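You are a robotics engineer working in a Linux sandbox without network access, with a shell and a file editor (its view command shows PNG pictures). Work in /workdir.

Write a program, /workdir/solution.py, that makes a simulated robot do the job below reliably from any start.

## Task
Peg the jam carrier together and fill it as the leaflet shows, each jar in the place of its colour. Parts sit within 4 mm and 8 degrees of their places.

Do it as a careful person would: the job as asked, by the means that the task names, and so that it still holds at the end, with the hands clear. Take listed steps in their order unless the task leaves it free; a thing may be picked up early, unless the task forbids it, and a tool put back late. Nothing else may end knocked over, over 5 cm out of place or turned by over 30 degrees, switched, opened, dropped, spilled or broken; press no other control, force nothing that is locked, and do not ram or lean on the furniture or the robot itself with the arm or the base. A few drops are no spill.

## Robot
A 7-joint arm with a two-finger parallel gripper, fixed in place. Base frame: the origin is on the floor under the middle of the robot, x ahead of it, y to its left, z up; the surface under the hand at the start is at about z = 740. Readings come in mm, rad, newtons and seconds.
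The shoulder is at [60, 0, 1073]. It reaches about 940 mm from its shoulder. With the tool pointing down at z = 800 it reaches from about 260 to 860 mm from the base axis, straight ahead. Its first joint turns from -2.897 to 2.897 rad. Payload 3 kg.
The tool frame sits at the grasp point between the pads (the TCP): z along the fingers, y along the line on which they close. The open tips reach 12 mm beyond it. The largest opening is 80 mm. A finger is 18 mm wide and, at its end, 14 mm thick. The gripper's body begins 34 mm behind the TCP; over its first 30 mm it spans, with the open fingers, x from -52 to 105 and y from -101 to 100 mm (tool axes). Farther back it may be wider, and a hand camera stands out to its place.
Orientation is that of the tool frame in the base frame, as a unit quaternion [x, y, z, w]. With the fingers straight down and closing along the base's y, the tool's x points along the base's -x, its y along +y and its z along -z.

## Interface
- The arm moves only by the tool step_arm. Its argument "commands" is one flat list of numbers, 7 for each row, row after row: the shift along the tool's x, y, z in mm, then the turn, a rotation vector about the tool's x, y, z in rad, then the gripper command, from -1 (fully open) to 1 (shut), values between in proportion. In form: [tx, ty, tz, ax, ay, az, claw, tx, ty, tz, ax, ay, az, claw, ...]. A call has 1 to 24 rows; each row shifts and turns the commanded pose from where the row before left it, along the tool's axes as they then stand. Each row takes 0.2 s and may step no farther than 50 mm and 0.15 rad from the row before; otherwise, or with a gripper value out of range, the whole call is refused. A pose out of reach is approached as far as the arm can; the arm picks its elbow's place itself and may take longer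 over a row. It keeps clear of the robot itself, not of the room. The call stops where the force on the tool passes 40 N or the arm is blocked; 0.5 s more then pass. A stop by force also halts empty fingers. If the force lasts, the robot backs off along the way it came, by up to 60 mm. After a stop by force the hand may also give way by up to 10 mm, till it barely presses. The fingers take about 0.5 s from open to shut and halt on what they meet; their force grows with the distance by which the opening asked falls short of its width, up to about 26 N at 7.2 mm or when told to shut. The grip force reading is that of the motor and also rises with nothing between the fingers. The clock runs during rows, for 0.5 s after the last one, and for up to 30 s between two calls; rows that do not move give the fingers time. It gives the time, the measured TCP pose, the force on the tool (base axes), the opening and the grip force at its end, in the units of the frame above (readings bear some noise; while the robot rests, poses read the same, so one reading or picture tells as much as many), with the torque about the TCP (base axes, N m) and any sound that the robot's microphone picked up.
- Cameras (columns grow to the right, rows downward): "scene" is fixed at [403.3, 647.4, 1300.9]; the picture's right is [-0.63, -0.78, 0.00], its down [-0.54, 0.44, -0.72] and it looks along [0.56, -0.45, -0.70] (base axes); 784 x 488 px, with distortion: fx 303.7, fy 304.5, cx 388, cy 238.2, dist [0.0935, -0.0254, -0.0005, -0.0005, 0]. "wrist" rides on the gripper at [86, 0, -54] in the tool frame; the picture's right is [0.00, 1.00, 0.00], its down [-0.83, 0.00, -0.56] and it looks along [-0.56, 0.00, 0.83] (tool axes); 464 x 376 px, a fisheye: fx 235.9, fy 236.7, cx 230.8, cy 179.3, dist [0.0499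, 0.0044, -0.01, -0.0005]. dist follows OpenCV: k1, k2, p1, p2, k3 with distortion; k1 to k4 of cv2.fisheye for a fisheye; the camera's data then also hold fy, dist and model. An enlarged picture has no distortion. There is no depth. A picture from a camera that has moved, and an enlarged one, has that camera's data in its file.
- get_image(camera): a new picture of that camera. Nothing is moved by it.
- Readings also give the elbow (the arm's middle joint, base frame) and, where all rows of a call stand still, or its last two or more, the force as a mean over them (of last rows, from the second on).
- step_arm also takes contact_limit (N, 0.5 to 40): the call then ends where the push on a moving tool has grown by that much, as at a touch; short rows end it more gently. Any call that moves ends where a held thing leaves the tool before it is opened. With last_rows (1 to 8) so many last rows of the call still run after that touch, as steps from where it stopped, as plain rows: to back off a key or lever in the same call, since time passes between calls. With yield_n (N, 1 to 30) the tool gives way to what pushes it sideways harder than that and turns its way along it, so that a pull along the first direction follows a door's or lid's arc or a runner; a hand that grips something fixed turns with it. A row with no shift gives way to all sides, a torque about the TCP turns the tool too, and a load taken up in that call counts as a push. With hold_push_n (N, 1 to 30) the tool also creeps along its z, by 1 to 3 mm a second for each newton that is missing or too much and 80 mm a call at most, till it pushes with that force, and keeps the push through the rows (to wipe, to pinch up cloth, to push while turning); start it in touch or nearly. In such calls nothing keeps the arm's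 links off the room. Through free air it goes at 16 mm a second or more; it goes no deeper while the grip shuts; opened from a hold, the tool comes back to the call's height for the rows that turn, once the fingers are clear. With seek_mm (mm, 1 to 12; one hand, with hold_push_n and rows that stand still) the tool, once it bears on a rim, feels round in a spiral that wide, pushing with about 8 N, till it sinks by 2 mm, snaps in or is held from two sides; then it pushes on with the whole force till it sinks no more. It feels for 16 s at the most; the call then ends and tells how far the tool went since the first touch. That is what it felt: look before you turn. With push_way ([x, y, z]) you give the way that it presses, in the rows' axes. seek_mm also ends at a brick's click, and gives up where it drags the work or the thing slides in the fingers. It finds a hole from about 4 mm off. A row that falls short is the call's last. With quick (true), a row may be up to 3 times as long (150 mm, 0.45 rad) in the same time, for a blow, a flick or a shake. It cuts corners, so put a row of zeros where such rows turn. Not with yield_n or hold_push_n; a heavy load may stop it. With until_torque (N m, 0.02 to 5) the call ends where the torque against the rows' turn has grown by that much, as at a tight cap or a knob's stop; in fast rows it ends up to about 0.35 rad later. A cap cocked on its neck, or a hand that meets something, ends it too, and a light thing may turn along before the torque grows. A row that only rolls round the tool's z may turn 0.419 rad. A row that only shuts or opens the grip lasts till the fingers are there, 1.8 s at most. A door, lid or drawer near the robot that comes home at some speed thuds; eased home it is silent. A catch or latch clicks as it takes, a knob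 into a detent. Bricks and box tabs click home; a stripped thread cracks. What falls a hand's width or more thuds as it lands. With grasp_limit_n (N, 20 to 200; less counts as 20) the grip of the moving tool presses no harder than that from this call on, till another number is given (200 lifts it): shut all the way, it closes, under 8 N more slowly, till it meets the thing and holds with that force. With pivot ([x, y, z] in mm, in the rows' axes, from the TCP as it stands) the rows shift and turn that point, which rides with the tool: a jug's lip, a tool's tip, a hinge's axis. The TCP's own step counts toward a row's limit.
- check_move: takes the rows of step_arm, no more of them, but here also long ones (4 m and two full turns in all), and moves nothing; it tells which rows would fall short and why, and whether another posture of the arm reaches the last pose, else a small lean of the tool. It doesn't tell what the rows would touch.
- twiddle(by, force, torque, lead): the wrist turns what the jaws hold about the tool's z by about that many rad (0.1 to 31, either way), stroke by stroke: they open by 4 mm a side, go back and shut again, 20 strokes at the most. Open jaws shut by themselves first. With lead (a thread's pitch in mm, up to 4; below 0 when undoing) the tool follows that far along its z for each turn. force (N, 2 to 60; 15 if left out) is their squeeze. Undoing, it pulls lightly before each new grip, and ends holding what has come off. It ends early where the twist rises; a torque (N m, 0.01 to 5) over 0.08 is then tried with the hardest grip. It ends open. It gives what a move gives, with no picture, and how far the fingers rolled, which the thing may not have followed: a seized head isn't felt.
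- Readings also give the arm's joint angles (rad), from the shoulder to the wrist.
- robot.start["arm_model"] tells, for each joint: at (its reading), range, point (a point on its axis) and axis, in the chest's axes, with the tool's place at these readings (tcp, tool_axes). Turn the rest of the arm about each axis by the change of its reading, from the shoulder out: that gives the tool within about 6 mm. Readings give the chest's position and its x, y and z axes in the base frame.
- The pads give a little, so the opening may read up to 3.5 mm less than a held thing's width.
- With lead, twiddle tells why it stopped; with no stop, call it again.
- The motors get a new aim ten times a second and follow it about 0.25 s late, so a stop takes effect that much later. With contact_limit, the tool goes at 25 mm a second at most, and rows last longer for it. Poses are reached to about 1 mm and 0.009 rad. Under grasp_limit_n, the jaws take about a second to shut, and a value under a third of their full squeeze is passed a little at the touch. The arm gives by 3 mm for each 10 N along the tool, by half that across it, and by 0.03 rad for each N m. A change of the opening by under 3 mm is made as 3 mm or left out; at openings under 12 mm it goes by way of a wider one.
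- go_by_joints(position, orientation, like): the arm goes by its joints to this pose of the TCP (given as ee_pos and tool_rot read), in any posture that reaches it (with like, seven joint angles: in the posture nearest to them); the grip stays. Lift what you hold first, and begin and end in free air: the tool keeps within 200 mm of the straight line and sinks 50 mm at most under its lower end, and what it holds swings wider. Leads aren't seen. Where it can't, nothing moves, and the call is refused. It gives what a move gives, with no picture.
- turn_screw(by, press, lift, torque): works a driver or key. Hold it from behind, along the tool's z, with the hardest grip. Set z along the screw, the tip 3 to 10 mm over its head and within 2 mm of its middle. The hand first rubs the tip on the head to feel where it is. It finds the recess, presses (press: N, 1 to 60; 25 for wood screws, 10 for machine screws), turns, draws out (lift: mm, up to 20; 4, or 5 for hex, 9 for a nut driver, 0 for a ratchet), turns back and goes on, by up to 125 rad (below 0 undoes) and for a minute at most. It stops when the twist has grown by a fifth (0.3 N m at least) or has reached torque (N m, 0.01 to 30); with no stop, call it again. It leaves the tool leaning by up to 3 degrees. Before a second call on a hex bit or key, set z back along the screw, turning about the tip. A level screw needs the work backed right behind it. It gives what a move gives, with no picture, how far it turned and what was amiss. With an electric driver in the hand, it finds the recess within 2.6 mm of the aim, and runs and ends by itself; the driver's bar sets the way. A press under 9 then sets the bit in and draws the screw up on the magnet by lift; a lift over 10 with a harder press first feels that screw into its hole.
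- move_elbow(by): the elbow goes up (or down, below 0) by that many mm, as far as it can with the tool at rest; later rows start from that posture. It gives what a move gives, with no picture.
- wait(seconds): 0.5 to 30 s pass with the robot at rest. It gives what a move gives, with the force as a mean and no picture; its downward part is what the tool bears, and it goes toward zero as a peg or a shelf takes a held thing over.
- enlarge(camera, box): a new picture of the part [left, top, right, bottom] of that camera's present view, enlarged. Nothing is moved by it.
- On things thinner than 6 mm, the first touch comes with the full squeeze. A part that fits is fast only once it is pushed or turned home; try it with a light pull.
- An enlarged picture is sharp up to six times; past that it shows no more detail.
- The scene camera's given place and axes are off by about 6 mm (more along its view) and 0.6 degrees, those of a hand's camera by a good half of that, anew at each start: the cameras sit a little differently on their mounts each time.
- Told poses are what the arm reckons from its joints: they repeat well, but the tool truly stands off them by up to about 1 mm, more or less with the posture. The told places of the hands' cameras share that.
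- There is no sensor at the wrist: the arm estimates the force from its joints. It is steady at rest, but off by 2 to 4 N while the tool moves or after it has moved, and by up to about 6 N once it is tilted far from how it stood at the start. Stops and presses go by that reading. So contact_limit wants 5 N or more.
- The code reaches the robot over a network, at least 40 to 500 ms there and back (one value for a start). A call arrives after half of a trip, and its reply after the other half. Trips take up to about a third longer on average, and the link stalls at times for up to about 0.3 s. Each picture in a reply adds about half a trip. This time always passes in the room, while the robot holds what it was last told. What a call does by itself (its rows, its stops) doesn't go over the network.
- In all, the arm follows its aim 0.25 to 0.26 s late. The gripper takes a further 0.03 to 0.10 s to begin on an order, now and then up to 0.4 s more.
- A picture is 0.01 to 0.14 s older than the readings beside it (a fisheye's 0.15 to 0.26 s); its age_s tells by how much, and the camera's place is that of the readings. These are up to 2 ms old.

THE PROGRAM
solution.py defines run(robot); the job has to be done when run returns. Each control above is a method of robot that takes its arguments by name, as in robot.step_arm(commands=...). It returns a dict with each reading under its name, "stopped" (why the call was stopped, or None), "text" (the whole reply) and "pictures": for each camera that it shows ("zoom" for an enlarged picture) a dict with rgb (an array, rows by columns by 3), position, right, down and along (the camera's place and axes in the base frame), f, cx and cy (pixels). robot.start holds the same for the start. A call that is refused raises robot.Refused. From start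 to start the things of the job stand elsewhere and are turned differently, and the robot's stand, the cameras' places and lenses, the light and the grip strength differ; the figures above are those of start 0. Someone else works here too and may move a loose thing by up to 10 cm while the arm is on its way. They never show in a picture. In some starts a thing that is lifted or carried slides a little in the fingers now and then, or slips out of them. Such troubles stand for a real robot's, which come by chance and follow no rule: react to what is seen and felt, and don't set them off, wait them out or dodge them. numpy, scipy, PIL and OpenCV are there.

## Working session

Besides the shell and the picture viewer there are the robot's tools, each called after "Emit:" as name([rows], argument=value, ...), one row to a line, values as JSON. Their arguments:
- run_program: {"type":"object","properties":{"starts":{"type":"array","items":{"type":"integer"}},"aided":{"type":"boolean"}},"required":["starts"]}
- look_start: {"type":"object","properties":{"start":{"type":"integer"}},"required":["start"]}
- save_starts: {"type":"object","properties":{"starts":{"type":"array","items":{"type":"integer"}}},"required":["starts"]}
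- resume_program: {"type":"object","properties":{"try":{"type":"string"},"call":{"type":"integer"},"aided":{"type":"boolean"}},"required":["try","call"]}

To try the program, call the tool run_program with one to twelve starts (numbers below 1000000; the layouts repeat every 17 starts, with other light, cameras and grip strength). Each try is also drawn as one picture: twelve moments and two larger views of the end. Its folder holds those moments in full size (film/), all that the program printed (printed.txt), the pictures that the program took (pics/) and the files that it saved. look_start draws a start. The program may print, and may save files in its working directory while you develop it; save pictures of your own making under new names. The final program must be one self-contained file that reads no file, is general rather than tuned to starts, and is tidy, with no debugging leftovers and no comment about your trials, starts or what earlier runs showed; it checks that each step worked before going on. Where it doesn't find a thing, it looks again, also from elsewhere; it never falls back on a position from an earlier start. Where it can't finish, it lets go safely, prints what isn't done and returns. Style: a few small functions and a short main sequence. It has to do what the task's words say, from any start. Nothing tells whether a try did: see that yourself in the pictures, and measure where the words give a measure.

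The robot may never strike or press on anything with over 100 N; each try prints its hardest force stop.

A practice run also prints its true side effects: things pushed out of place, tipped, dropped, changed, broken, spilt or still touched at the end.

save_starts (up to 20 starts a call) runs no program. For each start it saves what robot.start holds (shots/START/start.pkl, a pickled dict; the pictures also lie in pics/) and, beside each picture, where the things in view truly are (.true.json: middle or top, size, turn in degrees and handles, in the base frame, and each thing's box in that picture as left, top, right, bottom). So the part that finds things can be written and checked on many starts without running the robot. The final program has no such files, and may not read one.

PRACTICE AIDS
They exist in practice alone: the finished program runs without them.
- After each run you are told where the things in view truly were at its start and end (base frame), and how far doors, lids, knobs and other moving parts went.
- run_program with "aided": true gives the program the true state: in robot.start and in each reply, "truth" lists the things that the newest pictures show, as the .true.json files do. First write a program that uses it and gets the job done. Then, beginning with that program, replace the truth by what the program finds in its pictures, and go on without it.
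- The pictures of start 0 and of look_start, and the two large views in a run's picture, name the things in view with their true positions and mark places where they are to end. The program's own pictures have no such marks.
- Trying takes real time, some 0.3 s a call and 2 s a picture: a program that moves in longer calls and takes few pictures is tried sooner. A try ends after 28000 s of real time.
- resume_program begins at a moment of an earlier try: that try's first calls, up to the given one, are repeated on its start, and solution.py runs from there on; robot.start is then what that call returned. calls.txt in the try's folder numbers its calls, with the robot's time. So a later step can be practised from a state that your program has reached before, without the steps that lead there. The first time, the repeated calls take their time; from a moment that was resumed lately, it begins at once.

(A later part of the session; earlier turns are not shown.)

```bash
cd /workdir/dev; sed -n 335,367p p1_geom.py; sed -n 1,95p p2_view.py
```

```text
       for x, lean in product((0, 70), (0, 25))],
    route=[shift(272, 0, 45), shift(265), shift(248), shift(140), shift(49), shift(19)], play=(8, 0.5, 0.5),
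    probes=[shift(70, 0, 6) @ turn(axis / 60) @ shift(-70, 0, -6) for axis in (Y, -Y, Z, -Z, 2 * Y, -2 * Y)])
RACKS, BLOCKS, LEAFLETS = Kind("rack", RACK), Kind("peg block", BLOCK), Kind("leaflet", LEAFLET)
LOOSE = (PEGS, JARS, HANDLES)
RACKED = [(kind, shift(x, 0, 5)) for kind, x in
          ((BOARDS, -83.5), (BOARDS, -41.5), (SHORTS, 2), (SHORTS, 42), (LONGS, 82))]
FULL_RACK = joined([(RACK, pose())] + [(kind.shape, slot) for kind, slot in RACKED])

# Each step is a kind of part, its colour, and the ways in which it may sit in the trough's frame.
ENDS = spins(2)
STEPS = ([(BOARDS, "", [end @ shift(108)]) for end in ENDS]
         + [(PEGS, "", [end @ shift(122.5, y, 2.6)]) for end in ENDS for y in (-45, 45)]
         + [(SHORTS, "", [shift(x, 0, 24) @ end for end in ENDS]) for x in (-35, 35)]
         + [(LONGS, "", [shift(z=24) @ QUARTER @ end for end in ENDS])]
         + [(JARS, colour, [shift(x, y, 24) @ spin for spin in JARS.turns])
            for colour, x in (("red", -70), ("purple", 70), ("orange", 0)) for y in (35, -35)]
         + [(HANDLES, "", [end @ shift(z=132) for end in ENDS])]
         + [(PEGS, "", [end @ shift(122.5, 0, 122.3)]) for end in ENDS])
FINISHED = joined([(TROUGH, pose())] + [(kind.shape, seats[0]) for kind, _, seats in STEPS])
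FOOTING = Shape([box(-164, 164, -79, 79, 0, 60)], 50.0, 50.0)
ELBOW_ROOM = Shape([*FOOTING.pieces, box(-220, 220, -64, 64, 30, 90), box(-265, 265, -64, 64, 46, 90),
                    box(-180, 180, -148, 148, 64, 200)], 50.0, 10.0)


class Thing:
    def __init__(self, kind, place, shape=None):
        self.kind, self.pose, self.shape = kind, place, shape or kind.shape
        self.colour, self.lost = "", False

    @property
    def middle(self):
        return apply(self.pose, self.shape.middle)


# ---------------------------------------------------------------- pictures

class View:
    """An enlarged picture, with the tool's pose at the time."""

    def __init__(self, picture, tool, opening, mount=SimpleNamespace(pose=pose())):
        self.rgb, self.changes = picture["rgb"], None
        self.tones = np.sqrt(self.rgb.astype(np.float32) * 255)
        self.f, self.centre = picture["f"], np.array([picture["cx"], picture["cy"]])
        self.size = np.array(self.rgb.shape[1::-1])
        self.told, self.mount = told_pose(picture), mount
        self.tool, self.hand = tool, [(PALM, tool)] + hand_parts(tool, opening)[1:]

    @property
    def camera(self):
        return self.told @ self.mount.pose

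    def project(self, points):
        local = apply(inv(self.camera), points)
        return self.centre + self.f * local[..., :2] / np.maximum(local[..., 2:], 1)

    def rays(self, pixels):
        flat = (np.asarray(pixels, float) - self.centre) / self.f
        return unit(np.insert(flat, 2, 1, axis=-1) @ self.camera[:3, :3].T)

    def at_height(self, pixels, height):
        rays, eye = self.rays(pixels), self.camera[:3, 3]
        return eye + rays * (TABLE + height - eye[2]) / np.minimum(rays[..., 2:], -0.05)

    def pixel_mm(self, point):
        return apply(inv(self.camera), point)[2] / self.f

    def shows(self, points, blockers=(), border=4):
        """Which of the points lie in the picture with nothing known in front of them."""
        pixels, eye = self.project(points), self.camera[:3, 3]
        free = ((pixels > border) & (pixels < self.size - 1 - border)).all(-1)
        for shape, place in list(blockers) + self.hand:
            to_middle, ways = apply(place, shape.middle) - eye, unit(points - eye)
            near = free & (norm(np.cross(ways, to_middle), axis=1) < shape.radius)
            if near.any():
                free[near] = ~shape.hides(apply(inv(place), points[near]), apply(inv(place), eye))
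        return free

    def outline(self, shape, place, blockers=(), most=5000):
        """The visible edge points of a shape, their pixels and the normals there."""
        points, tangents = shape.edges(apply(inv(place), self.camera[:3, 3]))
        thin = slice(None, None, len(points) // (2 * most) + 1)
        points, tangents = apply(place, points[thin]), tangents[thin] @ place[:3, :3].T
        seen = self.shows(points, [(shape, place), *blockers]) & (points[:, 2] > TABLE - 3)
        points, pixels = points[seen], self.project(points[seen])
        along = self.project(points + 0.1 * tangents[seen]) - pixels
        return points, pixels, unit(along)[:, ::-1] * (1, -1)

    def sample(self, image, pixels):
        grid = np.float32(pixels).reshape(len(pixels), -1, 2)
        values = cv2.remap(image, grid, None, cv2.INTER_LINEAR, borderMode=cv2.BORDER_REPLICATE)
        return values.reshape(pixels.shape[:-1] + image.shape[2:])

    def without(self, things):
        """Which pixels show neither the hand nor any of the things."""
        free = np.ones(self.size[::-1], np.uint8)
        for shape, place in self.hand + [(thing.shape, thing.pose) for thing in things]:
            for piece in self.project(apply(place, shape.pieces)):
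                cv2.fillConvexPoly(free, cv2.convexHull(np.int32(np.round(piece))), 0)
        return cv2.erode(free, np.ones((5, 5)), borderValue=0)

    def compare(self, earlier):
        """Notes how much each pixel differs (0 to 1) from an earlier picture from the same place, exposure aside."""
        new, old = (cv2.GaussianBlur(view.tones, (0, 0), 1.0) for view in (self, earlier))
        exposure = np.polyfit(np.float64(old.ravel()), np.float64(new.ravel()), 1)
        old, near = np.float32(np.polyval(exposure, old)), np.ones((3, 3))
        excess = np.maximum(new - cv2.dilate(old, near), cv2.erode(old, near) - new).max(2)
        self.changes = np.clip((excess - 2) / 6, 0, 1)

    def nearest_edges(self, pixels, normals, reach):
        """For each pixel: the offset along its normal to the likeliest edge, and that edge's strength."""
        steps = np.arange(-reach - 2, reach + 2.01, 0.5)
        along = (normals[:, ::-1] * (1, -1))[:, None, None] * np.array([-2, -1, 0, 1, 2])[:, None]
        grid = pixels[:, None, None] + steps[:, None, None] * normals[:, None, None] + along
        profile = self.sample(self.tones, grid).mean(2)
        slope = 2 * norm(gaussian_filter1d(profile, 1.4, axis=1, order=1), axis=-1)
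        inner = slope[:, 1:-1]
        peaks = (inner >= slope[:, :-2]) & (inner > slope[:, 2:]) & (abs(steps[1:-1]) <= reach)
        merit = peaks * np.minimum(inner, 20) * np.exp(-0.85 * (steps[1:-1] / reach) ** 2)
        best, rows = merit.argmax(1) + 1, np.arange(len(pixels))
        before, peak, after = (slope[rows, best + k] for k in (-1, 0, 1))
        fine = np.clip(0.25 * (before - after) / np.minimum(before - 2 * peak + after, -1e-6), -0.5, 0.5)
        return steps[best] + fine, peak * (merit.max(1) > 0)


def edge_maps(tones, spread):
    """For eight directions, how edge-like each pixel is across that direction (0 to 1), spread by some pixels."""
    smooth = cv2.GaussianBlur(tones, (0, 0), 0.9)
```

```bash
cd /workdir/dev; cat p4_cell.py p5_find.py p6_plan.py
```

```text
# ---------------------------------------------------------------- moving among the things

def gaps(shape, places, things, far=30.0):
    """For each pose of the shape and each thing: the distance between them, up to far."""
    result, backs = np.full((len(places), len(things)), far), inv(places)
    middles, low, high = places[:, :3, :3] @ shape.middle + places[:, :3, 3], *shape.bounds
    for j, thing in enumerate(things):
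        points = apply(thing.pose, thing.shape.skin)
        apart = np.maximum(points.min(0) - middles, middles - points.max(0)).max(1)
        for i in np.flatnonzero(apart < shape.radius + far):
            local = apply(backs[i], points)
            near = local[((local > low - far) & (local < high + far)).all(1)]
            if len(near):
                result[i, j] = min(far, shape.depth(near).min())
        inside = thing.shape.depth(apply(inv(thing.pose), middles)) < 0
        result[inside, j] = -far
    return result


def apart(shape, a, b):
    """How far any corner of a shape is apart between two poses."""
    return norm(apply(a, shape.corners) - apply(b, shape.corners), axis=1).max()


def above_table(shape, places):
    return (places[:, 2, :3] @ shape.corners.T).min(1) + places[:, 2, 3] - TABLE


class Cell:
    """The arm together with what is known of the things on the table."""

    def __init__(self, robot):
        self.arm = Arm(robot)
        self.things, self.seated, self.trail = [], [], []
        self.facing, self.sweeps = None, 0
        self.carrier = self.site = self.outline = None
        self.held = self.pinch = self.grip = self.origin = None
        self.latest, self.before, self.shunned = None, None, []

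    def all(self, kind):
        return [thing for thing in self.things if thing.kind is kind]

    def holds(self):
        return self.held is not None and self.arm.width > 2

    def others(self, *leave_out):
        """The things whose places are known; the carrier always counts, as it is never far off."""
        return [thing for thing in self.things if thing not in leave_out and (thing is self.carrier or not thing.lost)]

    def blockers(self, *leave_out):
        if self.held:
            self.held.pose = self.arm.tool @ inv(self.grip)
        return [(thing.shape, thing.pose) for thing in self.others(*leave_out)]

    def overhang(self, points, places):
        """For each pose: how far points that it carries reach over the outline of the safe table."""
        spots = np.array([apply(place, points)[:, :2] for place in places])
        return (spots @ self.outline[:, :2].T + self.outline[:, 2]).max((1, 2))

    def room(self, tools, joints, opening, things, far=30.0):
        """For each tool pose: how far the arm stays from each thing and, last, from the table."""
        parts = [(shape, tools @ place) for shape, place in hand_parts(pose(), opening)]
        result = np.min([np.column_stack([gaps(*part, things, far), above_table(*part)]) for part in parts], 0)
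        balls = self.arm.kinematics.forearm(joints)
        for j, thing in enumerate(things):
            if balls[..., 2].min() < apply(thing.pose, thing.shape.corners)[:, 2].max() + FOREARM + far:
                reach = KDTree(apply(thing.pose, thing.shape.skin)).query(balls, distance_upper_bound=100)[0]
                result[:, j] = np.minimum(result[:, j], reach.min(1) - FOREARM)
        result[:, -1] = np.minimum(result[:, -1], balls[..., 2].min(1) - FOREARM - TABLE - 10)
        return result

    def is_clear(self, joints, margin):
        """Whether the arm and its load pass through rows of joint angles, well over the table."""
        tools, things = self.arm.kinematics.forward(joints)[0], self.others(self.held)
        if self.held:
            places = tools @ inv(self.grip)
            if min(above_table(self.held.shape, places).min() - 55,
                   gaps(self.held.shape, places, things).min(initial=30)) < margin:
                return False
        room = self.room(tools, joints, self.arm.width, things)
        return min(room.min(), room[:, -1].min() - 55) > margin

    def cross(self, goal):
        """Goes up, across at the lowest clear height and down to a pose; returns whether there was such a way."""
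        arm, solve = self.arm, self.arm.kinematics.solve
        levels = min(arm.aim[2, 3], goal[2, 3]) + np.arange(0, 400, 20)
        starts, ends = (np.array([shift(z=max(0, level - tool[2, 3])) @ tool for level in levels])
                        for tool in (arm.aim, goal))
        (firsts, rising), (lasts, sinking) = solve(starts, arm.joints), solve(ends, solve([goal])[0][0])
        rising[starts[:, 2, 3] == arm.aim[2, 3]] = 0
        for margin, k in product((22, 10), np.flatnonzero(rising + sinking < np.inf)):
            stretch = abs(lasts[k] - firsts[k]) @ (700, 600, 400, 450, 250, 300, 200)
            if self.is_clear(np.linspace(firsts[k], lasts[k], int(stretch / 30) + 2), min(margin, 4 + stretch / 10)):
                if starts[k, 2, 3] > arm.aim[2, 3]:
                    arm.go(starts[k])
                arm.swing(ends[k], lasts[k])
                if ends[k, 2, 3] > goal[2, 3]:
                    arm.lower(goal)
                return True
        return False

    def travel(self, goal):
        """Goes to a pose in free air: directly, or by way of a high pose near the robot."""
        arm, shoulder = self.arm, self.arm.kinematics.shoulder
        if apart(PALM, arm.aim, goal) < 15:
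            return arm.lower(goal)
        between = bearing(goal[:3, 3] + arm.aim[:3, 3] - 2 * shoulder)
        detour = on_table(*shoulder[:2], between) @ shift(450, 0, 380) @ DOWN
        if not (self.cross(goal) or self.cross(detour) and self.cross(goal)):
            raise Trouble("there is no clear way")

    def look_at(self, point, distance, headings=np.arange(12) * np.pi / 6, slants=(34, 20, 48), subject=None):
        """Brings the camera to face a point from a clear pose that is easy to reach."""
        arm = self.arm
        cameras = np.array([shift(*point) @ turn(Z * way) @ turn(Y * -rad(slant)) @ DOWN @ QUARTER
                            @ shift(z=-distance) for way, slant in product(headings, slants)])
        tools = cameras @ inv(arm.camera)
        joints, costs = arm.kinematics.solve(tools)
        costs += 0.4 * (np.arange(len(tools)) % len(slants)) + 0.15 * norm(joints - arm.joints, axis=1)
        costs[self.room(tools, joints, arm.width, self.others(self.held)).min(1) < 22] = np.inf
        if subject:
            points = apply(subject.pose, subject.shape.corners)
            for thing, k in product(self.others(self.held, subject), np.flatnonzero(costs < np.inf)):
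                back = inv(thing.pose)
                costs[k] += 4 * thing.shape.hides(apply(back, points), apply(back, cameras[k, :3, 3])).mean()
        if costs.min() == np.inf:
            raise Trouble("there is no place to look from")
        self.travel(tools[costs.argmin()])


# ---------------------------------------------------------------- finding things

class Chart:
    """Several pictures flattened onto level planes, to scan a stretch of table for shapes."""
    STEP = 4

    def __init__(self, views, centre, radius):
        self.views, line = views, np.arange(-radius, radius, self.STEP / 2, dtype=np.float32)
        self.grid = np.dstack([*np.meshgrid(centre[0] + line, centre[1] + line), np.zeros((len(line),) * 2)])
        self.flat = {}

    def flattened(self, view, height):
        """A picture laid onto a level, as eight edge maps and a map of dark or changed spots (0 to 255)."""
        if (view, height) not in self.flat:
            pixels = np.float32(view.project(self.grid + (TABLE + height) * Z))
            maps = edge_maps(view.sample(view.tones, pixels), 1)[:, ::2, ::2]
            spots = view.sample(darkness(view) if view.changes is None else view.changes, pixels[::2, ::2].copy())
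            if view.changes is not None:
                maps = maps * cv2.dilate(spots, np.ones((5, 5)))
            self.flat[view, height] = np.uint8(255 * np.array([*maps, cv2.GaussianBlur(spots, (0, 0), 1.0)]))
        return self.flat[view, height]

    def layer(self, height, masks):
        """The mean of the pictures' maps on a level, each counting where its mask is set."""
        total, count = 25.0, 0.4
        for view, mask in zip(self.views, masks):
            free = np.float32(view.sample(mask, view.project(self.grid[::2, ::2] + (TABLE + height) * Z)))
            total, count = total + self.flattened(view, height) * free, count + free
        return np.pad(np.uint8(total / count + 0.5), ((0, 0), (60, 60), (60, 60)))

    def scan(self, shape, rest, known, count):
        """Scores and poses of the likeliest places for a shape that lies so, where no known thing is."""
        points, tangents = landmarks(shape, rest)
        masks = [view.without([thing for thing in known if thing.shape is not LEAFLET]) for view in self.views]
        layers = {height: self.layer(height, masks) for height in np.unique(points[:, 2])}
        size = len(self.grid) // 2
        best, angles = np.zeros((2, size, size), np.float32)
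        for yaw in np.arange(0, 2 * np.pi, self.STEP / max(norm(points[:, :2], axis=1).max(), 0.1)):
            cells = np.round(apply(turn(Z * yaw), points) / self.STEP).astype(int) + 60
            maps = np.where(tangents.any(1), sector(apply(turn(Z * (yaw + np.pi / 2)), tangents)), 8)
            total = np.zeros((size, size), np.uint16)
            for (x, y, _), height, k in zip(cells, points[:, 2], maps):
                total += layers[height][k, y:y + size, x:x + size]
            score = total * np.float32(1 / 255 / len(points))
            angles[score > best], best = yaw, np.maximum(best, score)
        peaks = np.argwhere((best == cv2.dilate(best, np.ones((7, 7)))) & (best > 0.3))
        found = []
        for y, x in peaks[np.argsort(-best[tuple(peaks.T)])]:
            place = on_table(*self.grid[2 * y, 2 * x, :2], angles[y, x]) @ rest
            middle = apply(place, shape.middle)
            if len(found) < count and norm(middle[:2]) < 1020 and all(
                    thing.shape.depth(apply(inv(thing.pose), middle)) > 3 for thing in known):
                found.append((best[y, x], place))
        return found


def darkness(view):
    """How much darker each brown pixel is than its surroundings (0 to 1)."""
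    red, green, _ = np.log(cv2.GaussianBlur(np.float32(view.rgb), (0, 0), 0.8) + 4).transpose(2, 0, 1)
    disc = cv2.getStructuringElement(cv2.MORPH_ELLIPSE, (25, 25))
    return np.clip(cv2.morphologyEx(green, cv2.MORPH_BLACKHAT, disc) / 0.7, 0, 1) * (red - green > 0.25)


def landmarks(shape, rest, most=100):
    """Points to scan for, with their edge's direction: level edges that show from above, or a peg's dark core."""
    if shape is PEG:
        points, tangents = apply(rest, np.outer([10, 22, 34, 46], Z)), np.zeros((4, 3))
    else:
        eye = apply(inv(rest), 1e6 * Z)
        points, tangents = shape.edges(eye)
        seen = ~shape.hides(points + 0.3 * unit(eye), eye) if shape is not JAR else points[:, 2] > 60 * rest[2, 2]
        points, tangents = apply(rest, points), tangents @ rest[:3, :3].T
        keep = np.flatnonzero(seen & (abs(tangents[:, 2]) < 0.6) & (points[:, 2] > (20 if shape is JAR else 4)))
        keep = keep[::len(keep) // most + 1]
        points, tangents = points[keep], tangents[keep]
    points[:, 2] = np.round(points[:, 2] / 6) * 6
    return points, tangents


# ---------------------------------------------------------------- choosing grips and places

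HOVER = 60.0
MARGINS = {TROUGHS: 0.5, PEGS: 5, JARS: 5, HANDLES: 5}
Option = namedtuple("Option", "cost place in_way")
Plan = namedtuple("Plan", "cost start grip end in_way")


def lifting(place):
    return [shift(z=height) @ place for height in (HOVER, 25, 0)]


def entering(kind, seat):
    """The poses of a part on its route to a seat, and those that the hand takes as it leaves."""
    path = [blend(a, b, share) for a, b in zip(kind.route, kind.route[1:])
            for share in np.linspace(0, 1, int(norm((a - b)[:3, 3]) / 28) + 1, endpoint=False)]
    return [seat @ way for way in path] + lifting(seat)


def rate(cell, grips, paths, things, movable=()):
    """For each grip, the best of the paths: its cost, where it ends and the things in the hand's way."""
    paths, options = np.array(paths), []
    fixed = np.array([thing not in movable for thing in things] + [True])
    margins = np.array([MARGINS.get(thing.kind, 1.5) for thing in things] + [0.8])
    tools = np.array([paths @ grip.pose for grip in grips])
    joints, strains = cell.arm.kinematics.solve(tools.reshape(-1, 4, 4))
    joints, strains = joints.reshape(tools.shape[:3] + (7,)), strains.reshape(tools.shape[:3]).max(2)
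    for grip, ways, postures, strain in zip(grips, tools, joints, strains):
        best = Option(np.inf, None, [])
        for k in np.argsort(strain):
            if strain[k] < best.cost:
                spare = cell.room(ways[k], postures[k], grip.opening, things, 20.0).min(0) - margins
                in_way = [thing for thing, room in zip(things, spare) if room <= 0]
                cost = strain[k] + 1.5 * (1 - np.clip(spare[:-1], 0, 15).min(initial=15) / 15) ** 2 + 3 * len(in_way)
                if (spare[fixed] > 0).all() and cost < best.cost:
                    best = Option(cost, paths[k, -1], in_way)
        options.append(best)
    return options


def rate_lifting(cell, kind, grips, place, things, movable=()):
    """Rates grips by which a thing of a kind is taken from a pose or put there."""
    return rate(cell, grips, [lifting(place @ spin) for spin in kind.turns], things, movable)


def rate_taking(cell, thing, movable):
    return rate_lifting(cell, thing.kind, thing.kind.grips, thing.pose, cell.others(thing), movable)


def cheapest(grips, takes, puts):
    """The best plan to take a part and to put it somewhere in one and the same grip."""
    return min((Plan(grip.cost + take.cost + put.cost, take.place, grip, put.place, take.in_way + put.in_way)
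                for grip, take, put in zip(grips, takes, puts)), key=lambda plan: plan.cost)


def makeshift_grips(thing):
    """Pinches of a thing as it lies: from above or leaning, across any part of it that is narrow enough."""
    grips, axes, skin = [], thing.pose[:3, :3].T, thing.shape.skin
    for across in [unit(np.cross(Z, axes[2])), axes[2]] if thing.kind is JARS else axes:
        if abs(across[2]) > 0.7 or norm(across) < 0.5:
            continue
        along = unit(np.cross(across, Z))
        frame = inv(thing.pose) @ pose(thing.middle, np.column_stack([along, across, np.cross(along, across)]))
        low, high = (bound(apply(inv(frame), skin), axis=0) for bound in (np.min, np.max))
        floor, length = max(low[2] + 1.5, high[2] - 38), high[0] - low[0]
        for x, lean, flip in product(np.linspace(low[0], high[0], int(np.clip(length / 24, 3, 5)) * 2 + 1),
                                     (0, 20, -20, 34, -34, 46, -46, 60, -60), FLIPS):
            tool = frame @ low_pinch(x, floor, lean, flip)
            points = apply(inv(tool), skin)
            between = points[(abs(points[:, 0]) < 9) & (abs(points[:, 2]) < 11), 1]
            ends = [(abs(between - end) < 1.5).sum() for end in np.sort(between)[[0, -1]]] if len(between) else [0]
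            if min(ends) > 2 and np.ptp(between) < 67:
                grips.append(Grip(tool @ shift(y=(between.min() + between.max()) / 2), np.ptp(between),
                                  2 + abs(lean) / 20 + 4 * abs(x) / length + 6 / min(ends), gape=7))
    return grips


def free_spots(cell, thing, rest):
    """Poses on a few spots of open table, away from its edge and from the carrier's site, and easy to reach."""
    kind, shoulder = thing.kind, cell.arm.kinematics.shoulder[:2]
    yaws = rad(np.arange(0, 360 / (len(kind.turns) if rest[2, 2] > 0.5 else 1), 22.5 if kind is HANDLES else 45))
    places = np.array([on_table(*spot, bearing(spot - shoulder) + yaw) @ rest for yaw in yaws
                       for spot in (cell.site.pose[:3, 3] + slides(700, 35))[:, :2]
                       if 320 < norm(spot - shoulder) < 740])
    places = places[cell.overhang(kind.shape.corners, places) < 0]
    room = gaps(kind.shape, places, cell.others(thing) + [Thing(TROUGHS, cell.site.pose, ELBOW_ROOM)], 70.0)
    room = np.minimum(room[:, :-1].min(1), room[:, -1] + 25 * (room[:, -1] > 5))
    spots = (places @ inv(rest))[:, :2, 3]
    merit = (room + np.minimum(110, -cell.overhang(kind.shape.corners, places)) / 2.5
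             - abs(norm(spots - shoulder, axis=1) - 500) / 8 - norm(spots - thing.middle[:2], axis=1) / 20)
    for spot in cell.shunned:
        merit -= np.maximum(0, 180 - norm(spots - spot[:2], axis=1)) / 3
    chosen, taken = [], []
    for k in np.argsort(-merit):
        nearest = min((norm(spots[k] - spot) for spot in taken), default=np.inf)
        if room[k] > 14 and (nearest < 1 or nearest > 100 and len(taken) < 5):
            taken += [spots[k]] if nearest > 1 else []
            chosen.append((places[k], (merit.max() - merit[k]) / 30))
    return chosen


def plan_aside(cell, thing, grips, takes, onward=None, rests=None):
    """The first move of the best chain that takes a thing from free spot to free spot, gripping it anew each time.

    The chain ends in a usual grip; onward tells what each of these costs for what is to follow. None if there is none.
    """
    kind, things, table, firsts = thing.kind, cell.others(thing) + [cell.site], [], []
    costs = [grip.cost + take.cost for grip, take in zip(grips, takes)]
    usable = [k for k in np.argsort(costs)[:16] if costs[k] < np.inf]
    grips, takes = [grips[k] for k in usable], [takes[k] for k in usable]
    for rest in (rests or kind.rests) if grips else ():
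        for place, drawback in free_spots(cell, thing, rest):
            options = rate_lifting(cell, kind, [*grips, *kind.grips], place, things)
            firsts.append(cheapest(grips, takes, options))
            table.append([drawback + grip.cost + option.cost for grip, option in zip(kind.grips, options[len(grips):])])
        to_go = np.zeros(len(kind.grips)) if onward is None else np.array([put.cost for put in onward])
        for _ in range(3 if table else 0):
            from_spot = (table + to_go).min(1) + 10
            to_go = np.minimum(to_go, (table + from_spot[:, None]).min(0))
        if table and (totals := from_spot + [plan.cost for plan in firsts]).min() < np.inf:
            return firsts[totals.argmin()]
    return None


def choose_site(cell):
    """Where to build: at the trough, or as near as gives the arm reach and room at both ends."""
    start, shoulder = cell.carrier.pose, cell.arm.kinematics.shoulder[:2]
    places = np.array([start] + [on_table(*spot, bearing(spot - shoulder) + rad(yaw - 90))
                                 for yaw in (-14, -7, 0, 7, 14) for spot in (start[:3, 3] + slides(220, 20))[:, :2]])
    spots = places[:, :2, 3] - shoulder
    askew = abs(wrap(bearing(places[:, :2, 0].T) + np.pi / 2 - bearing(spots.T)))
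    off = abs(norm(spots, axis=1) - 520)
    costs = 2.0 * (np.arange(len(places)) > 0) + norm((places - start)[:, :2, 3], axis=1) / 200 + askew + off / 150
    good = (askew < rad(24)) & (off < 125) & (cell.overhang(FOOTING.corners, places) < 0)
    places, costs, things = places[good], costs[good], cell.others(cell.carrier)
    loose = np.array([thing.kind in LOOSE for thing in things])
    footing, elbow = (gaps(shape, places, things, 10.0) for shape in (FOOTING, ELBOW_ROOM))
    costs += (footing[:, loose] < 6).sum(1) + 0.4 * (elbow[:, loose] < 4).sum(1)
    costs[np.minimum(footing[:, ~loose] - 4, elbow[:, ~loose]).min(1) <= 0] = np.inf
    if costs.min(initial=np.inf) == np.inf:
        raise Trouble("there is no room to build the carrier")
    return Thing(TROUGHS, places[costs.argmin()], FINISHED)


def obstructs(cell, thing):
    """Whether a loose thing stands on the site, or so near it that it could not be taken later."""
    if gaps(FOOTING, cell.site.pose[None], [thing])[0, 0] < 6:
        return True
    return norm(thing.middle - cell.site.middle) < 330 and \
        min(take.cost for take in rate_lifting(cell, thing.kind, thing.kind.grips, thing.pose, [cell.site])) == np.inf
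```

```bash
cd /workdir/dev; cat p7_look.py
```

```text
# ---------------------------------------------------------------- keeping track of things

SURE, LIKELY = 0.55, 0.4
FIRM = (0.3, 0.3, 0.3, 0.003, 0.003, 0.003)
SANK = (3, 0.4, 3, 0.005, 0.005, 0.005)
SLID = (3, 0.4, 3, 0.005, 0.1, 0.005)
ASKEW = (10, 10, 10, 0.2, 0.2, 0.2)


def refit(shape, place, views, blockers, guesses, moves, step, spreads=(STANDING, STANDING), frame=None, lead=0.08):
    """Fits a shape where it is expected, ever more freely, and last where a search puts it.

    Each of these fits has to do clearly better than the one before, and the more so the farther off it is.
    """
    def merit(found):
        return found[1] - apart(shape, place, found[0]) / 300

    best = fit(shape, place, views, blockers, spreads[0], frame)
    for spread in spreads[1:]:
        if best[1] + lead > 0.97:
            break
        starts = [] if spread is spreads[0] else [place]
        starts += search(shape, guesses, views, moves, step, blockers)[:2] if spread is spreads[-1] else []
        jump = max((fit(shape, start, views, blockers, spread, frame) for start in starts), key=merit)
        best = jump if jump[1] > SURE and merit(jump) > merit(best) + lead else best
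    return best


def refit_standing(shape, place, views, blockers, radius=10):
    """Fits a shape that stands near a pose; a peg on the table may face any way."""
    step = radius / 7
    angles = [0] if shape is JAR else np.arange(-5, 6) * 1.4 * step / shape.radius
    if shape is PEG and place[2, 3] < TABLE + 1:
        angles = rad(np.arange(0, 180, 12))
    return refit(shape, place, views, blockers, yawed(place, angles), slides(radius, step), step)


def confirm(cell, thing, views, radius=10):
    """Corrects a standing thing's pose from pictures; returns whether they show it."""
    place, score = refit_standing(thing.shape, thing.pose, views, cell.blockers(thing), radius)
    if score > SURE:
        thing.pose = place
    return score > SURE


def refit_seated(kind, home, views, blockers):
    """Fits a part at its seat, free to lie off it where it has play."""
    moves = np.array(list(product(*[np.arange(-(play // 1.3), play // 1.3 + 1) * 1.3 for play in kind.play])))
    spread = (*kind.play / 2, 1e-5, 1e-5, 1e-5)
    return refit(kind.shape, home, views, blockers, [home], moves @ home[:3, :3].T, 1.3, (spread, spread), home)


def detect(cell, chart, kind, count, shape=None):
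    """Up to so many poses of upright things of a kind that the chart shows and that are not yet known."""
    shape, known, tries, found = shape or kind.shape, cell.others(), [], []
    for merit, place in chart.scan(shape, pose(), known, 2 * count + 4) if count else ():
        if views := [view for view in chart.views if view.shows(apply(place, shape.corners[::3])).any()]:
            place, score = refit_standing(shape, place, views, cell.blockers())
            tries.append((merit * score, place))
    for score, place in sorted(tries, key=lambda entry: -entry[0]):
        if score > 0.36 and len(found) < count and gaps(shape, place[None], known).min(initial=0) > -4:
            found.append(place)
            known.append(Thing(kind, place, shape))
    return found


def lid_colour(cell, jar, views):
    """Names an upright jar by the hue of its lid's coloured checks; keeps its name if the lid does not show."""
    points = apply(jar.pose, slides(18, 2) + 66 * Z)
    pixels = np.concatenate([view.sample(view.rgb, view.project(points))[view.shows(points, cell.blockers(jar))]
                             for view in views])
    if len(pixels) < 100 or jar.pose[2, 2] < 0.9:
        return jar.colour
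    red, green, blue = pixels[pixels.min(1) <= np.median(pixels.min(1))].mean(0)
    hue = np.degrees(np.arctan2(np.sqrt(3) * (green - blue), 2 * red - green - blue))
    return "orange" if hue > 16.5 else "red" if hue > -20 else "purple"


def blue_bearing(cell):
    """The bearing of the blue end boards, from the scene camera's first picture, or None."""
    picture = cell.arm.robot.start["pictures"]["scene"]
    hue, saturation, value = cv2.split(cv2.cvtColor(cv2.GaussianBlur(picture["rgb"], (0, 0), 1), cv2.COLOR_RGB2HSV))
    pixels = np.argwhere((hue > 85) & (hue < 115) & (saturation > 50) & (value > 25))[:, ::-1]
    points = View(picture, cell.arm.tool, 0).at_height(pixels, 80)
    points = points[abs(norm(points[:, :2], axis=1) - 600) < 350]
    return bearing(np.median(points, 0) - cell.arm.kinematics.shoulder) if len(points) > 40 else None


def sweep(cell):
    """Takes pictures over the whole table, from other places each time."""
    arm, views = cell.arm, []
    out, slant, offset = ((385, 28, 0), (560, 14, 12), (470, 24, -8))[cell.sweeps % 3]
    ways = rad(np.arange(-110, 111, 24))
    if cell.facing is not None:
        ways = np.clip(cell.facing + rad(offset + np.arange(-48, 49, 24)), rad(-110), rad(110))
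    camera = shift(out, 0, 420) @ turn(Y * -rad(slant)) @ DOWN @ QUARTER
    cell.sweeps += 1
    for way in ways if arm.joints[0] < ways.mean() else ways[::-1]:
        with suppress(Trouble):
            cell.travel(on_table(*arm.kinematics.shoulder[:2], way) @ camera @ inv(arm.camera))
            views.append(arm.picture())
    return views


def chart_of(views):
    centres = np.array([view.at_height(view.centre, 0) for view in views])
    return Chart(views, (centres.min(0) + centres.max(0)) / 2, 760)


def find_trough(cell, views):
    """Finds the trough, and by it roughly how the wrist camera sits; returns whether it is there."""
    for _, place in chart_of(views).scan(TROUGH, pose(), [], 2):
        cell.arm.mount.pose = pose()
        showing = [view for view in views if view.shows(apply(place, TROUGH.corners)).mean() > 0.7]
        if showing:
            place, score = fit(TROUGH, calibrate(cell.arm.mount, TROUGH, place, showing), showing)
            toward_purple = heading(bearing(place[:3, 3] - cell.arm.kinematics.shoulder) - rad(135))
            cell.carrier = Thing(TROUGHS, place @ ENDS[int(place[:3, 0] @ toward_purple < 0)])
            if score > SURE:
                return True
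    return False


def find_fixtures(cell, views):
    """Finds the trough, the rack with its parts and the leaflet; returns whether all are there."""
    cell.things, shoulder = [], cell.arm.kinematics.shoulder
    if not find_trough(cell, views):
        return False
    cell.things = [cell.carrier]
    racks = detect(cell, chart_of(views), RACKS, 1, FULL_RACK)
    beyond = on_table(*cell.carrier.middle[:2], bearing(cell.carrier.middle - shoulder) - np.pi / 2)
    guesses = [beyond @ shift(x, y) @ turn(Z * rad(yaw))
               for x, y, yaw in product((-200, 0, 200), (120, 280), range(-40, 41, 2))]
    leaflet = search(LEAFLET, guesses, views, slides(130, 7), 7, most=100)[0]
    leaflet, score = fit(LEAFLET, leaflet, views, reaches=(8, 6, 4, 3, 2))
    for rack in racks:
        parts = [Thing(kind, rack @ slot) for kind, slot in RACKED]
        cell.things += [Thing(RACKS, rack), *parts, Thing(LEAFLETS, leaflet)]
        cell.facing = bearing(apply(rack, (-62, 0, 0)) - shoulder) - rad(38)
    return bool(racks) and score > 0.4


def calibrate_camera(cell):
    """Looks at the trough from four sides, to learn how the wrist camera sits."""
    trough, views = cell.carrier, []
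    way = bearing(trough.middle - cell.arm.kinematics.shoulder)
    for side, distance, slant in ((0, 380, 20), (1.6, 330, 34), (-1.6, 330, 34), (0, 260, 10)):
        cell.look_at(trough.middle, distance, way + side * np.array([1, 0.7]), (slant, slant - 10, slant + 10))
        views.append(cell.arm.picture(apply(trough.pose, TROUGH.corners)))
    trough.pose = calibrate(cell.arm.mount, TROUGH, trough.pose, views)


def table_outline(cell, views):
    """The lines round what is safe to stand on: the table short of its edges, or at least what stands on it."""
    guesses = [cell.all(RACKS)[0].pose @ turn(Z * yaw) @ shift(330, 200) for yaw in rad(np.arange(-15, 16, 0.75))]
    table = search(TABLETOP, guesses, views, slides(130, 8), 8, cell.blockers(), 100)[0]
    table, score = fit(TABLETOP, table, views, cell.blockers(), reaches=(12, 8, 6, 4, 3))
    corners = [apply(thing.pose, thing.shape.corners) for thing in cell.others()]
    corners += [apply(table, TABLETOP.corners - 35 * np.sign(TABLETOP.corners))] if score > 0.4 else []
    return ConvexHull(np.concatenate(corners)[:, :2]).equations


def survey(cell):
    """Finds everything on the table; pegs that are hidden for now are marked as lost."""
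    blue, views = blue_bearing(cell), []
    cell.facing = None if blue is None else blue - rad(38)
    while not find_fixtures(cell, views := views + sweep(cell)):
        if cell.sweeps == 3:
            raise Trouble("I cannot find the trough, the rack and the leaflet")
        cell.facing = None if cell.sweeps == 2 else cell.facing
    calibrate_camera(cell)
    for thing in cell.others(cell.carrier):
        confirm(cell, thing, views)
    while True:
        chart = chart_of(views)
        for kind, count in ((BLOCKS, 1), (JARS, 6), (HANDLES, 1), (PEGS, 6)):
            cell.things += [Thing(kind, place) for place in detect(cell, chart, kind, count - len(cell.all(kind)))]
        if len(cell.all(JARS)) == 6 and cell.all(HANDLES) and (len(cell.all(PEGS)) == 6 or cell.sweeps > 1):
            break
        if cell.sweeps > 3:
            raise Trouble("I cannot find all the jars and the handle")
        views = views[-5:] + sweep(cell)
    for jar in cell.all(JARS):
        jar.colour = lid_colour(cell, jar, views)
    cell.outline = table_outline(cell, views)
    for _ in range(6 - len(cell.all(PEGS))):
        cell.things.append(Thing(PEGS, cell.all(RACKS)[0].pose))
        cell.things[-1].lost = True


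def look_around(cell, point, distance, ways, slants, show=None):
    """Pictures of a point from several bearings, as far as the arm gets there."""
    views = []
    for way in ways:
        with suppress(Trouble):
            cell.look_at(point, distance, way + np.array([0, 0.4, -0.4]), slants)
            views.append(cell.arm.picture(show))
    return views


def settle(shape, guess, views, blockers):
    """The best fit, with its score, of a thing that lies about as guessed: level or askew."""
    place, score = refit_standing(shape, guess, views, blockers, 20)
    askew, better = fit(shape, place, views, blockers, ASKEW, pose(apply(place, shape.middle)), (8, 6, 4, 3, 2, 1))
    if better - 0.08 > score and above_table(shape, askew[None])[0] > -2:
        return askew, better - 0.08
    return place, score


def supports(cell):
    return cell.all(RACKS) + cell.all(BLOCKS)


def may_lie(cell, thing, place):
    """Whether a thing can be at a pose: over the table and in nothing else, though it may be in its rack."""
    solid = [other for other in cell.others(thing) if thing.kind in LOOSE or other.kind is not RACKS]
    return gaps(thing.shape, place[None], solid).min() > -2.5 and cell.overhang([thing.shape.middle], place[None]) < 45


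def likely_places(cell, thing, chart):
    """Where a chart may show a lost thing, the likeliest first: upright or lying, on the table or on something."""
    shape, tall, under = thing.shape, cell.others(thing, *supports(cell)), supports(cell)
    guesses, found = [(0.6, thing.pose)], []
    for rest, level in product(thing.kind.rests, (0,) if thing is cell.carrier else (0, 16, 25)):
        known = cell.others(thing) if thing.kind in LOOSE and not level else tall
        if chart.views[0].changes is not None:
            known, under = [], cell.others(thing)
        guesses += [(merit, place) for merit, place in chart.scan(shape, shift(z=level) @ rest, known, 4)
                    if not level or abs(gaps(shape, place[None], under).min()) < 5]
    blockers = [(other.shape, other.pose) for other in tall]
    for merit, guess in guesses:
        if views := [view for view in chart.views if view.shows(apply(guess, shape.corners), blockers).mean() > 0.4]:
            place, score = settle(shape, guess, views, blockers)
            if score > 0.25 and may_lie(cell, thing, place):
                found.append((merit * score, place))
    return [place for _, place in sorted(found, key=lambda entry: -entry[0])]


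def examine(cell, thing, places):
    """Looks closely at where a lost thing may lie, perhaps end for end or rolled over; returns whether it does."""
    shape, middle = thing.shape, apply(places[0], thing.shape.middle)
    ways = bearing(middle - cell.arm.kinematics.shoulder) + np.array([0, 1.1, -1.1])
    views = look_around(cell, middle, 240 + 0.7 * shape.radius, ways, (30, 18, 42),
                        middle + (shape.radius + 25) * np.vstack([np.eye(3), -np.eye(3)]))
    guesses = []
    for place in places:
        centre = pose(apply(place, shape.middle))
        guesses += [centre @ end @ inv(centre) @ place @ roll for end in ENDS for roll in spins(4)[:1 + (shape is PEG)]]
    fits = [settle(shape, guess, views, cell.blockers(thing)) for guess in guesses if views]
    for place, score in sorted(fits, key=lambda entry: -entry[1]):
        if score > (LIKELY if thing is cell.carrier else SURE) and may_lie(cell, thing, place):
            thing.pose, thing.lost = place, False
            break
    return not thing.lost


def remember(cell, thing):
    """Keeps pictures of the table round a thing that is about to be taken, to tell where it went if it slips."""
    arm = cell.arm
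    points = np.concatenate([spot + slides(220, 110) for spot in (thing.middle, cell.carrier.middle)])
    cell.before = SimpleNamespace(thing=thing, tool=arm.aim, joints=arm.joints, opening=arm.opening, points=points,
                                  views=[arm.picture(), arm.overview(points)])


def charts(cell, thing):
    """Charts in which to search for a lost thing: of what has changed, of its surroundings, of the whole table."""
    arm, before, spot = cell.arm, cell.before, np.append(thing.middle[:2], TABLE)
    if before and before.thing is thing:
        with suppress(Trouble):
            arm.jaws(before.opening)
            cell.travel(before.tool)
            arm.swing(before.tool, before.joints)
            for view, earlier, radius in zip([arm.picture(), arm.overview(before.points)], before.views, (300, 520)):
                view.compare(earlier)
                yield Chart([view], spot, radius)
    ways = bearing(spot - arm.kinematics.shoulder) + np.array([0, 1.3, -1.3])
    if views := look_around(cell, spot, 300 + thing.shape.radius / 2, ways, (25, 15, 38)):
        yield Chart(views, spot, 260)
    if views := sweep(cell):
        yield chart_of(views)


def refind(cell, thing):
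    """Searches for a lost thing and returns it."""
    tried = []
    for chart in charts(cell, thing):
        places = likely_places(cell, thing, chart)
        for _ in range(2):
            places = [place for place in places if all(
                apart(thing.shape, place @ spin, other) > 10 for other in tried for spin in thing.kind.turns)]
            near = [place for place in places if norm(apply(place - places[0], thing.shape.middle)) < 35][:4]
            tried += near
            if near and examine(cell, thing, near):
                return thing
    raise Trouble(f"I cannot find the {thing.kind.name}")


def locate(cell, thing):
    """Takes a close look at a thing, searches for it if it is not where it was, and returns it."""
    searched = thing.lost and refind(cell, thing)
    slants = (45, 35, 25) if thing.kind is PEGS else (30, 18, 42)
    cell.look_at(thing.middle, 250 + 0.6 * thing.shape.radius, slants=slants, subject=thing)
    views = [cell.arm.picture(apply(thing.pose, thing.shape.corners), 22)]
    if not searched and not confirm(cell, thing, views):
        thing.lost = True
        return locate(cell, thing)
    if thing.kind is JARS and thing.colour != (colour := lid_colour(cell, thing, views)):
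        thing.colour = colour
        raise Trouble(f"that jar turns out to be {colour}")
    return thing


def watch_hand(cell, view, path=None):
    """Corrects the grip for how the held part sits, and returns how well it shows.

    In free air, with a path ahead, it more readily takes the part to have slid, and makes sure that the hand
    can still follow that path. At the carrier, too little of a peg shows to tell a slide.
    """
    part, tool = cell.held, view.tool
    if not cell.holds():
        raise Trouble(f"the {part.kind.name} has slipped out of the fingers")
    place, step = tool @ inv(cell.grip), 2.5 / norm(part.shape.corners - cell.grip[:3, 3], axis=1).max()
    plumb = part.kind is JARS and place[2, 2] > 0.95
    guesses = [tool @ turn(Y * angle) @ inv(cell.grip) for angle in ([0] if plumb else np.arange(-0.35, 0.35, step))]
    lead = {PEGS: (0.2, 1), BOARDS: (0.07, 0.19), HANDLES: (0.07, 0.19)}.get(part.kind, (0.17, 0.25))[path is None]
    place, score = refit(part.shape, place, [view], cell.blockers(part), guesses,
                         slides(28, 1.3, tool[:3, 0], tool[:3, 2]), 1.3, (FIRM, SANK, SLID)[:3 - plumb], tool, lead)
    if score > SURE:
        part.pose, cell.grip = place, inv(place) @ tool
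    slide = inv(cell.pinch.pose) @ cell.grip
    if path and (norm(slide[:3, 3]) > 4.5 or norm(rotvec(slide)) > 0.1):
        cell.pinch = cell.pinch._replace(pose=cell.grip)
        if rate(cell, [cell.pinch], [path], cell.others(part))[0].cost == np.inf:
            raise Trouble(f"the {part.kind.name} has slid in the fingers")
    return score


def watch(cell, path=None):
    """Measures the held part and the carrier in one picture, and returns that picture."""
    carrier, arm = cell.carrier, cell.arm
    points = [apply(carrier.pose, carrier.shape.corners), [arm.tool[:3, 3]]]
    if cell.held:
        points.append(apply(arm.tool @ inv(cell.grip), cell.held.shape.corners))
    view = arm.picture(np.concatenate(points), 20)
    if cell.held and watch_hand(cell, view, path) < LIKELY and path:
        raise Trouble(f"I cannot see how the {cell.held.kind.name} sits in the fingers")
    place, score = refit_standing(carrier.shape, carrier.pose, [view], cell.blockers(carrier))
    if score < 0.7:
        place, score = refit_standing(carrier.shape, place, [view], cell.blockers(carrier), 30)
    if score < LIKELY:
        carrier.lost = True
        raise Trouble("the carrier is not where it was")
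    carrier.pose = place
    return view
```

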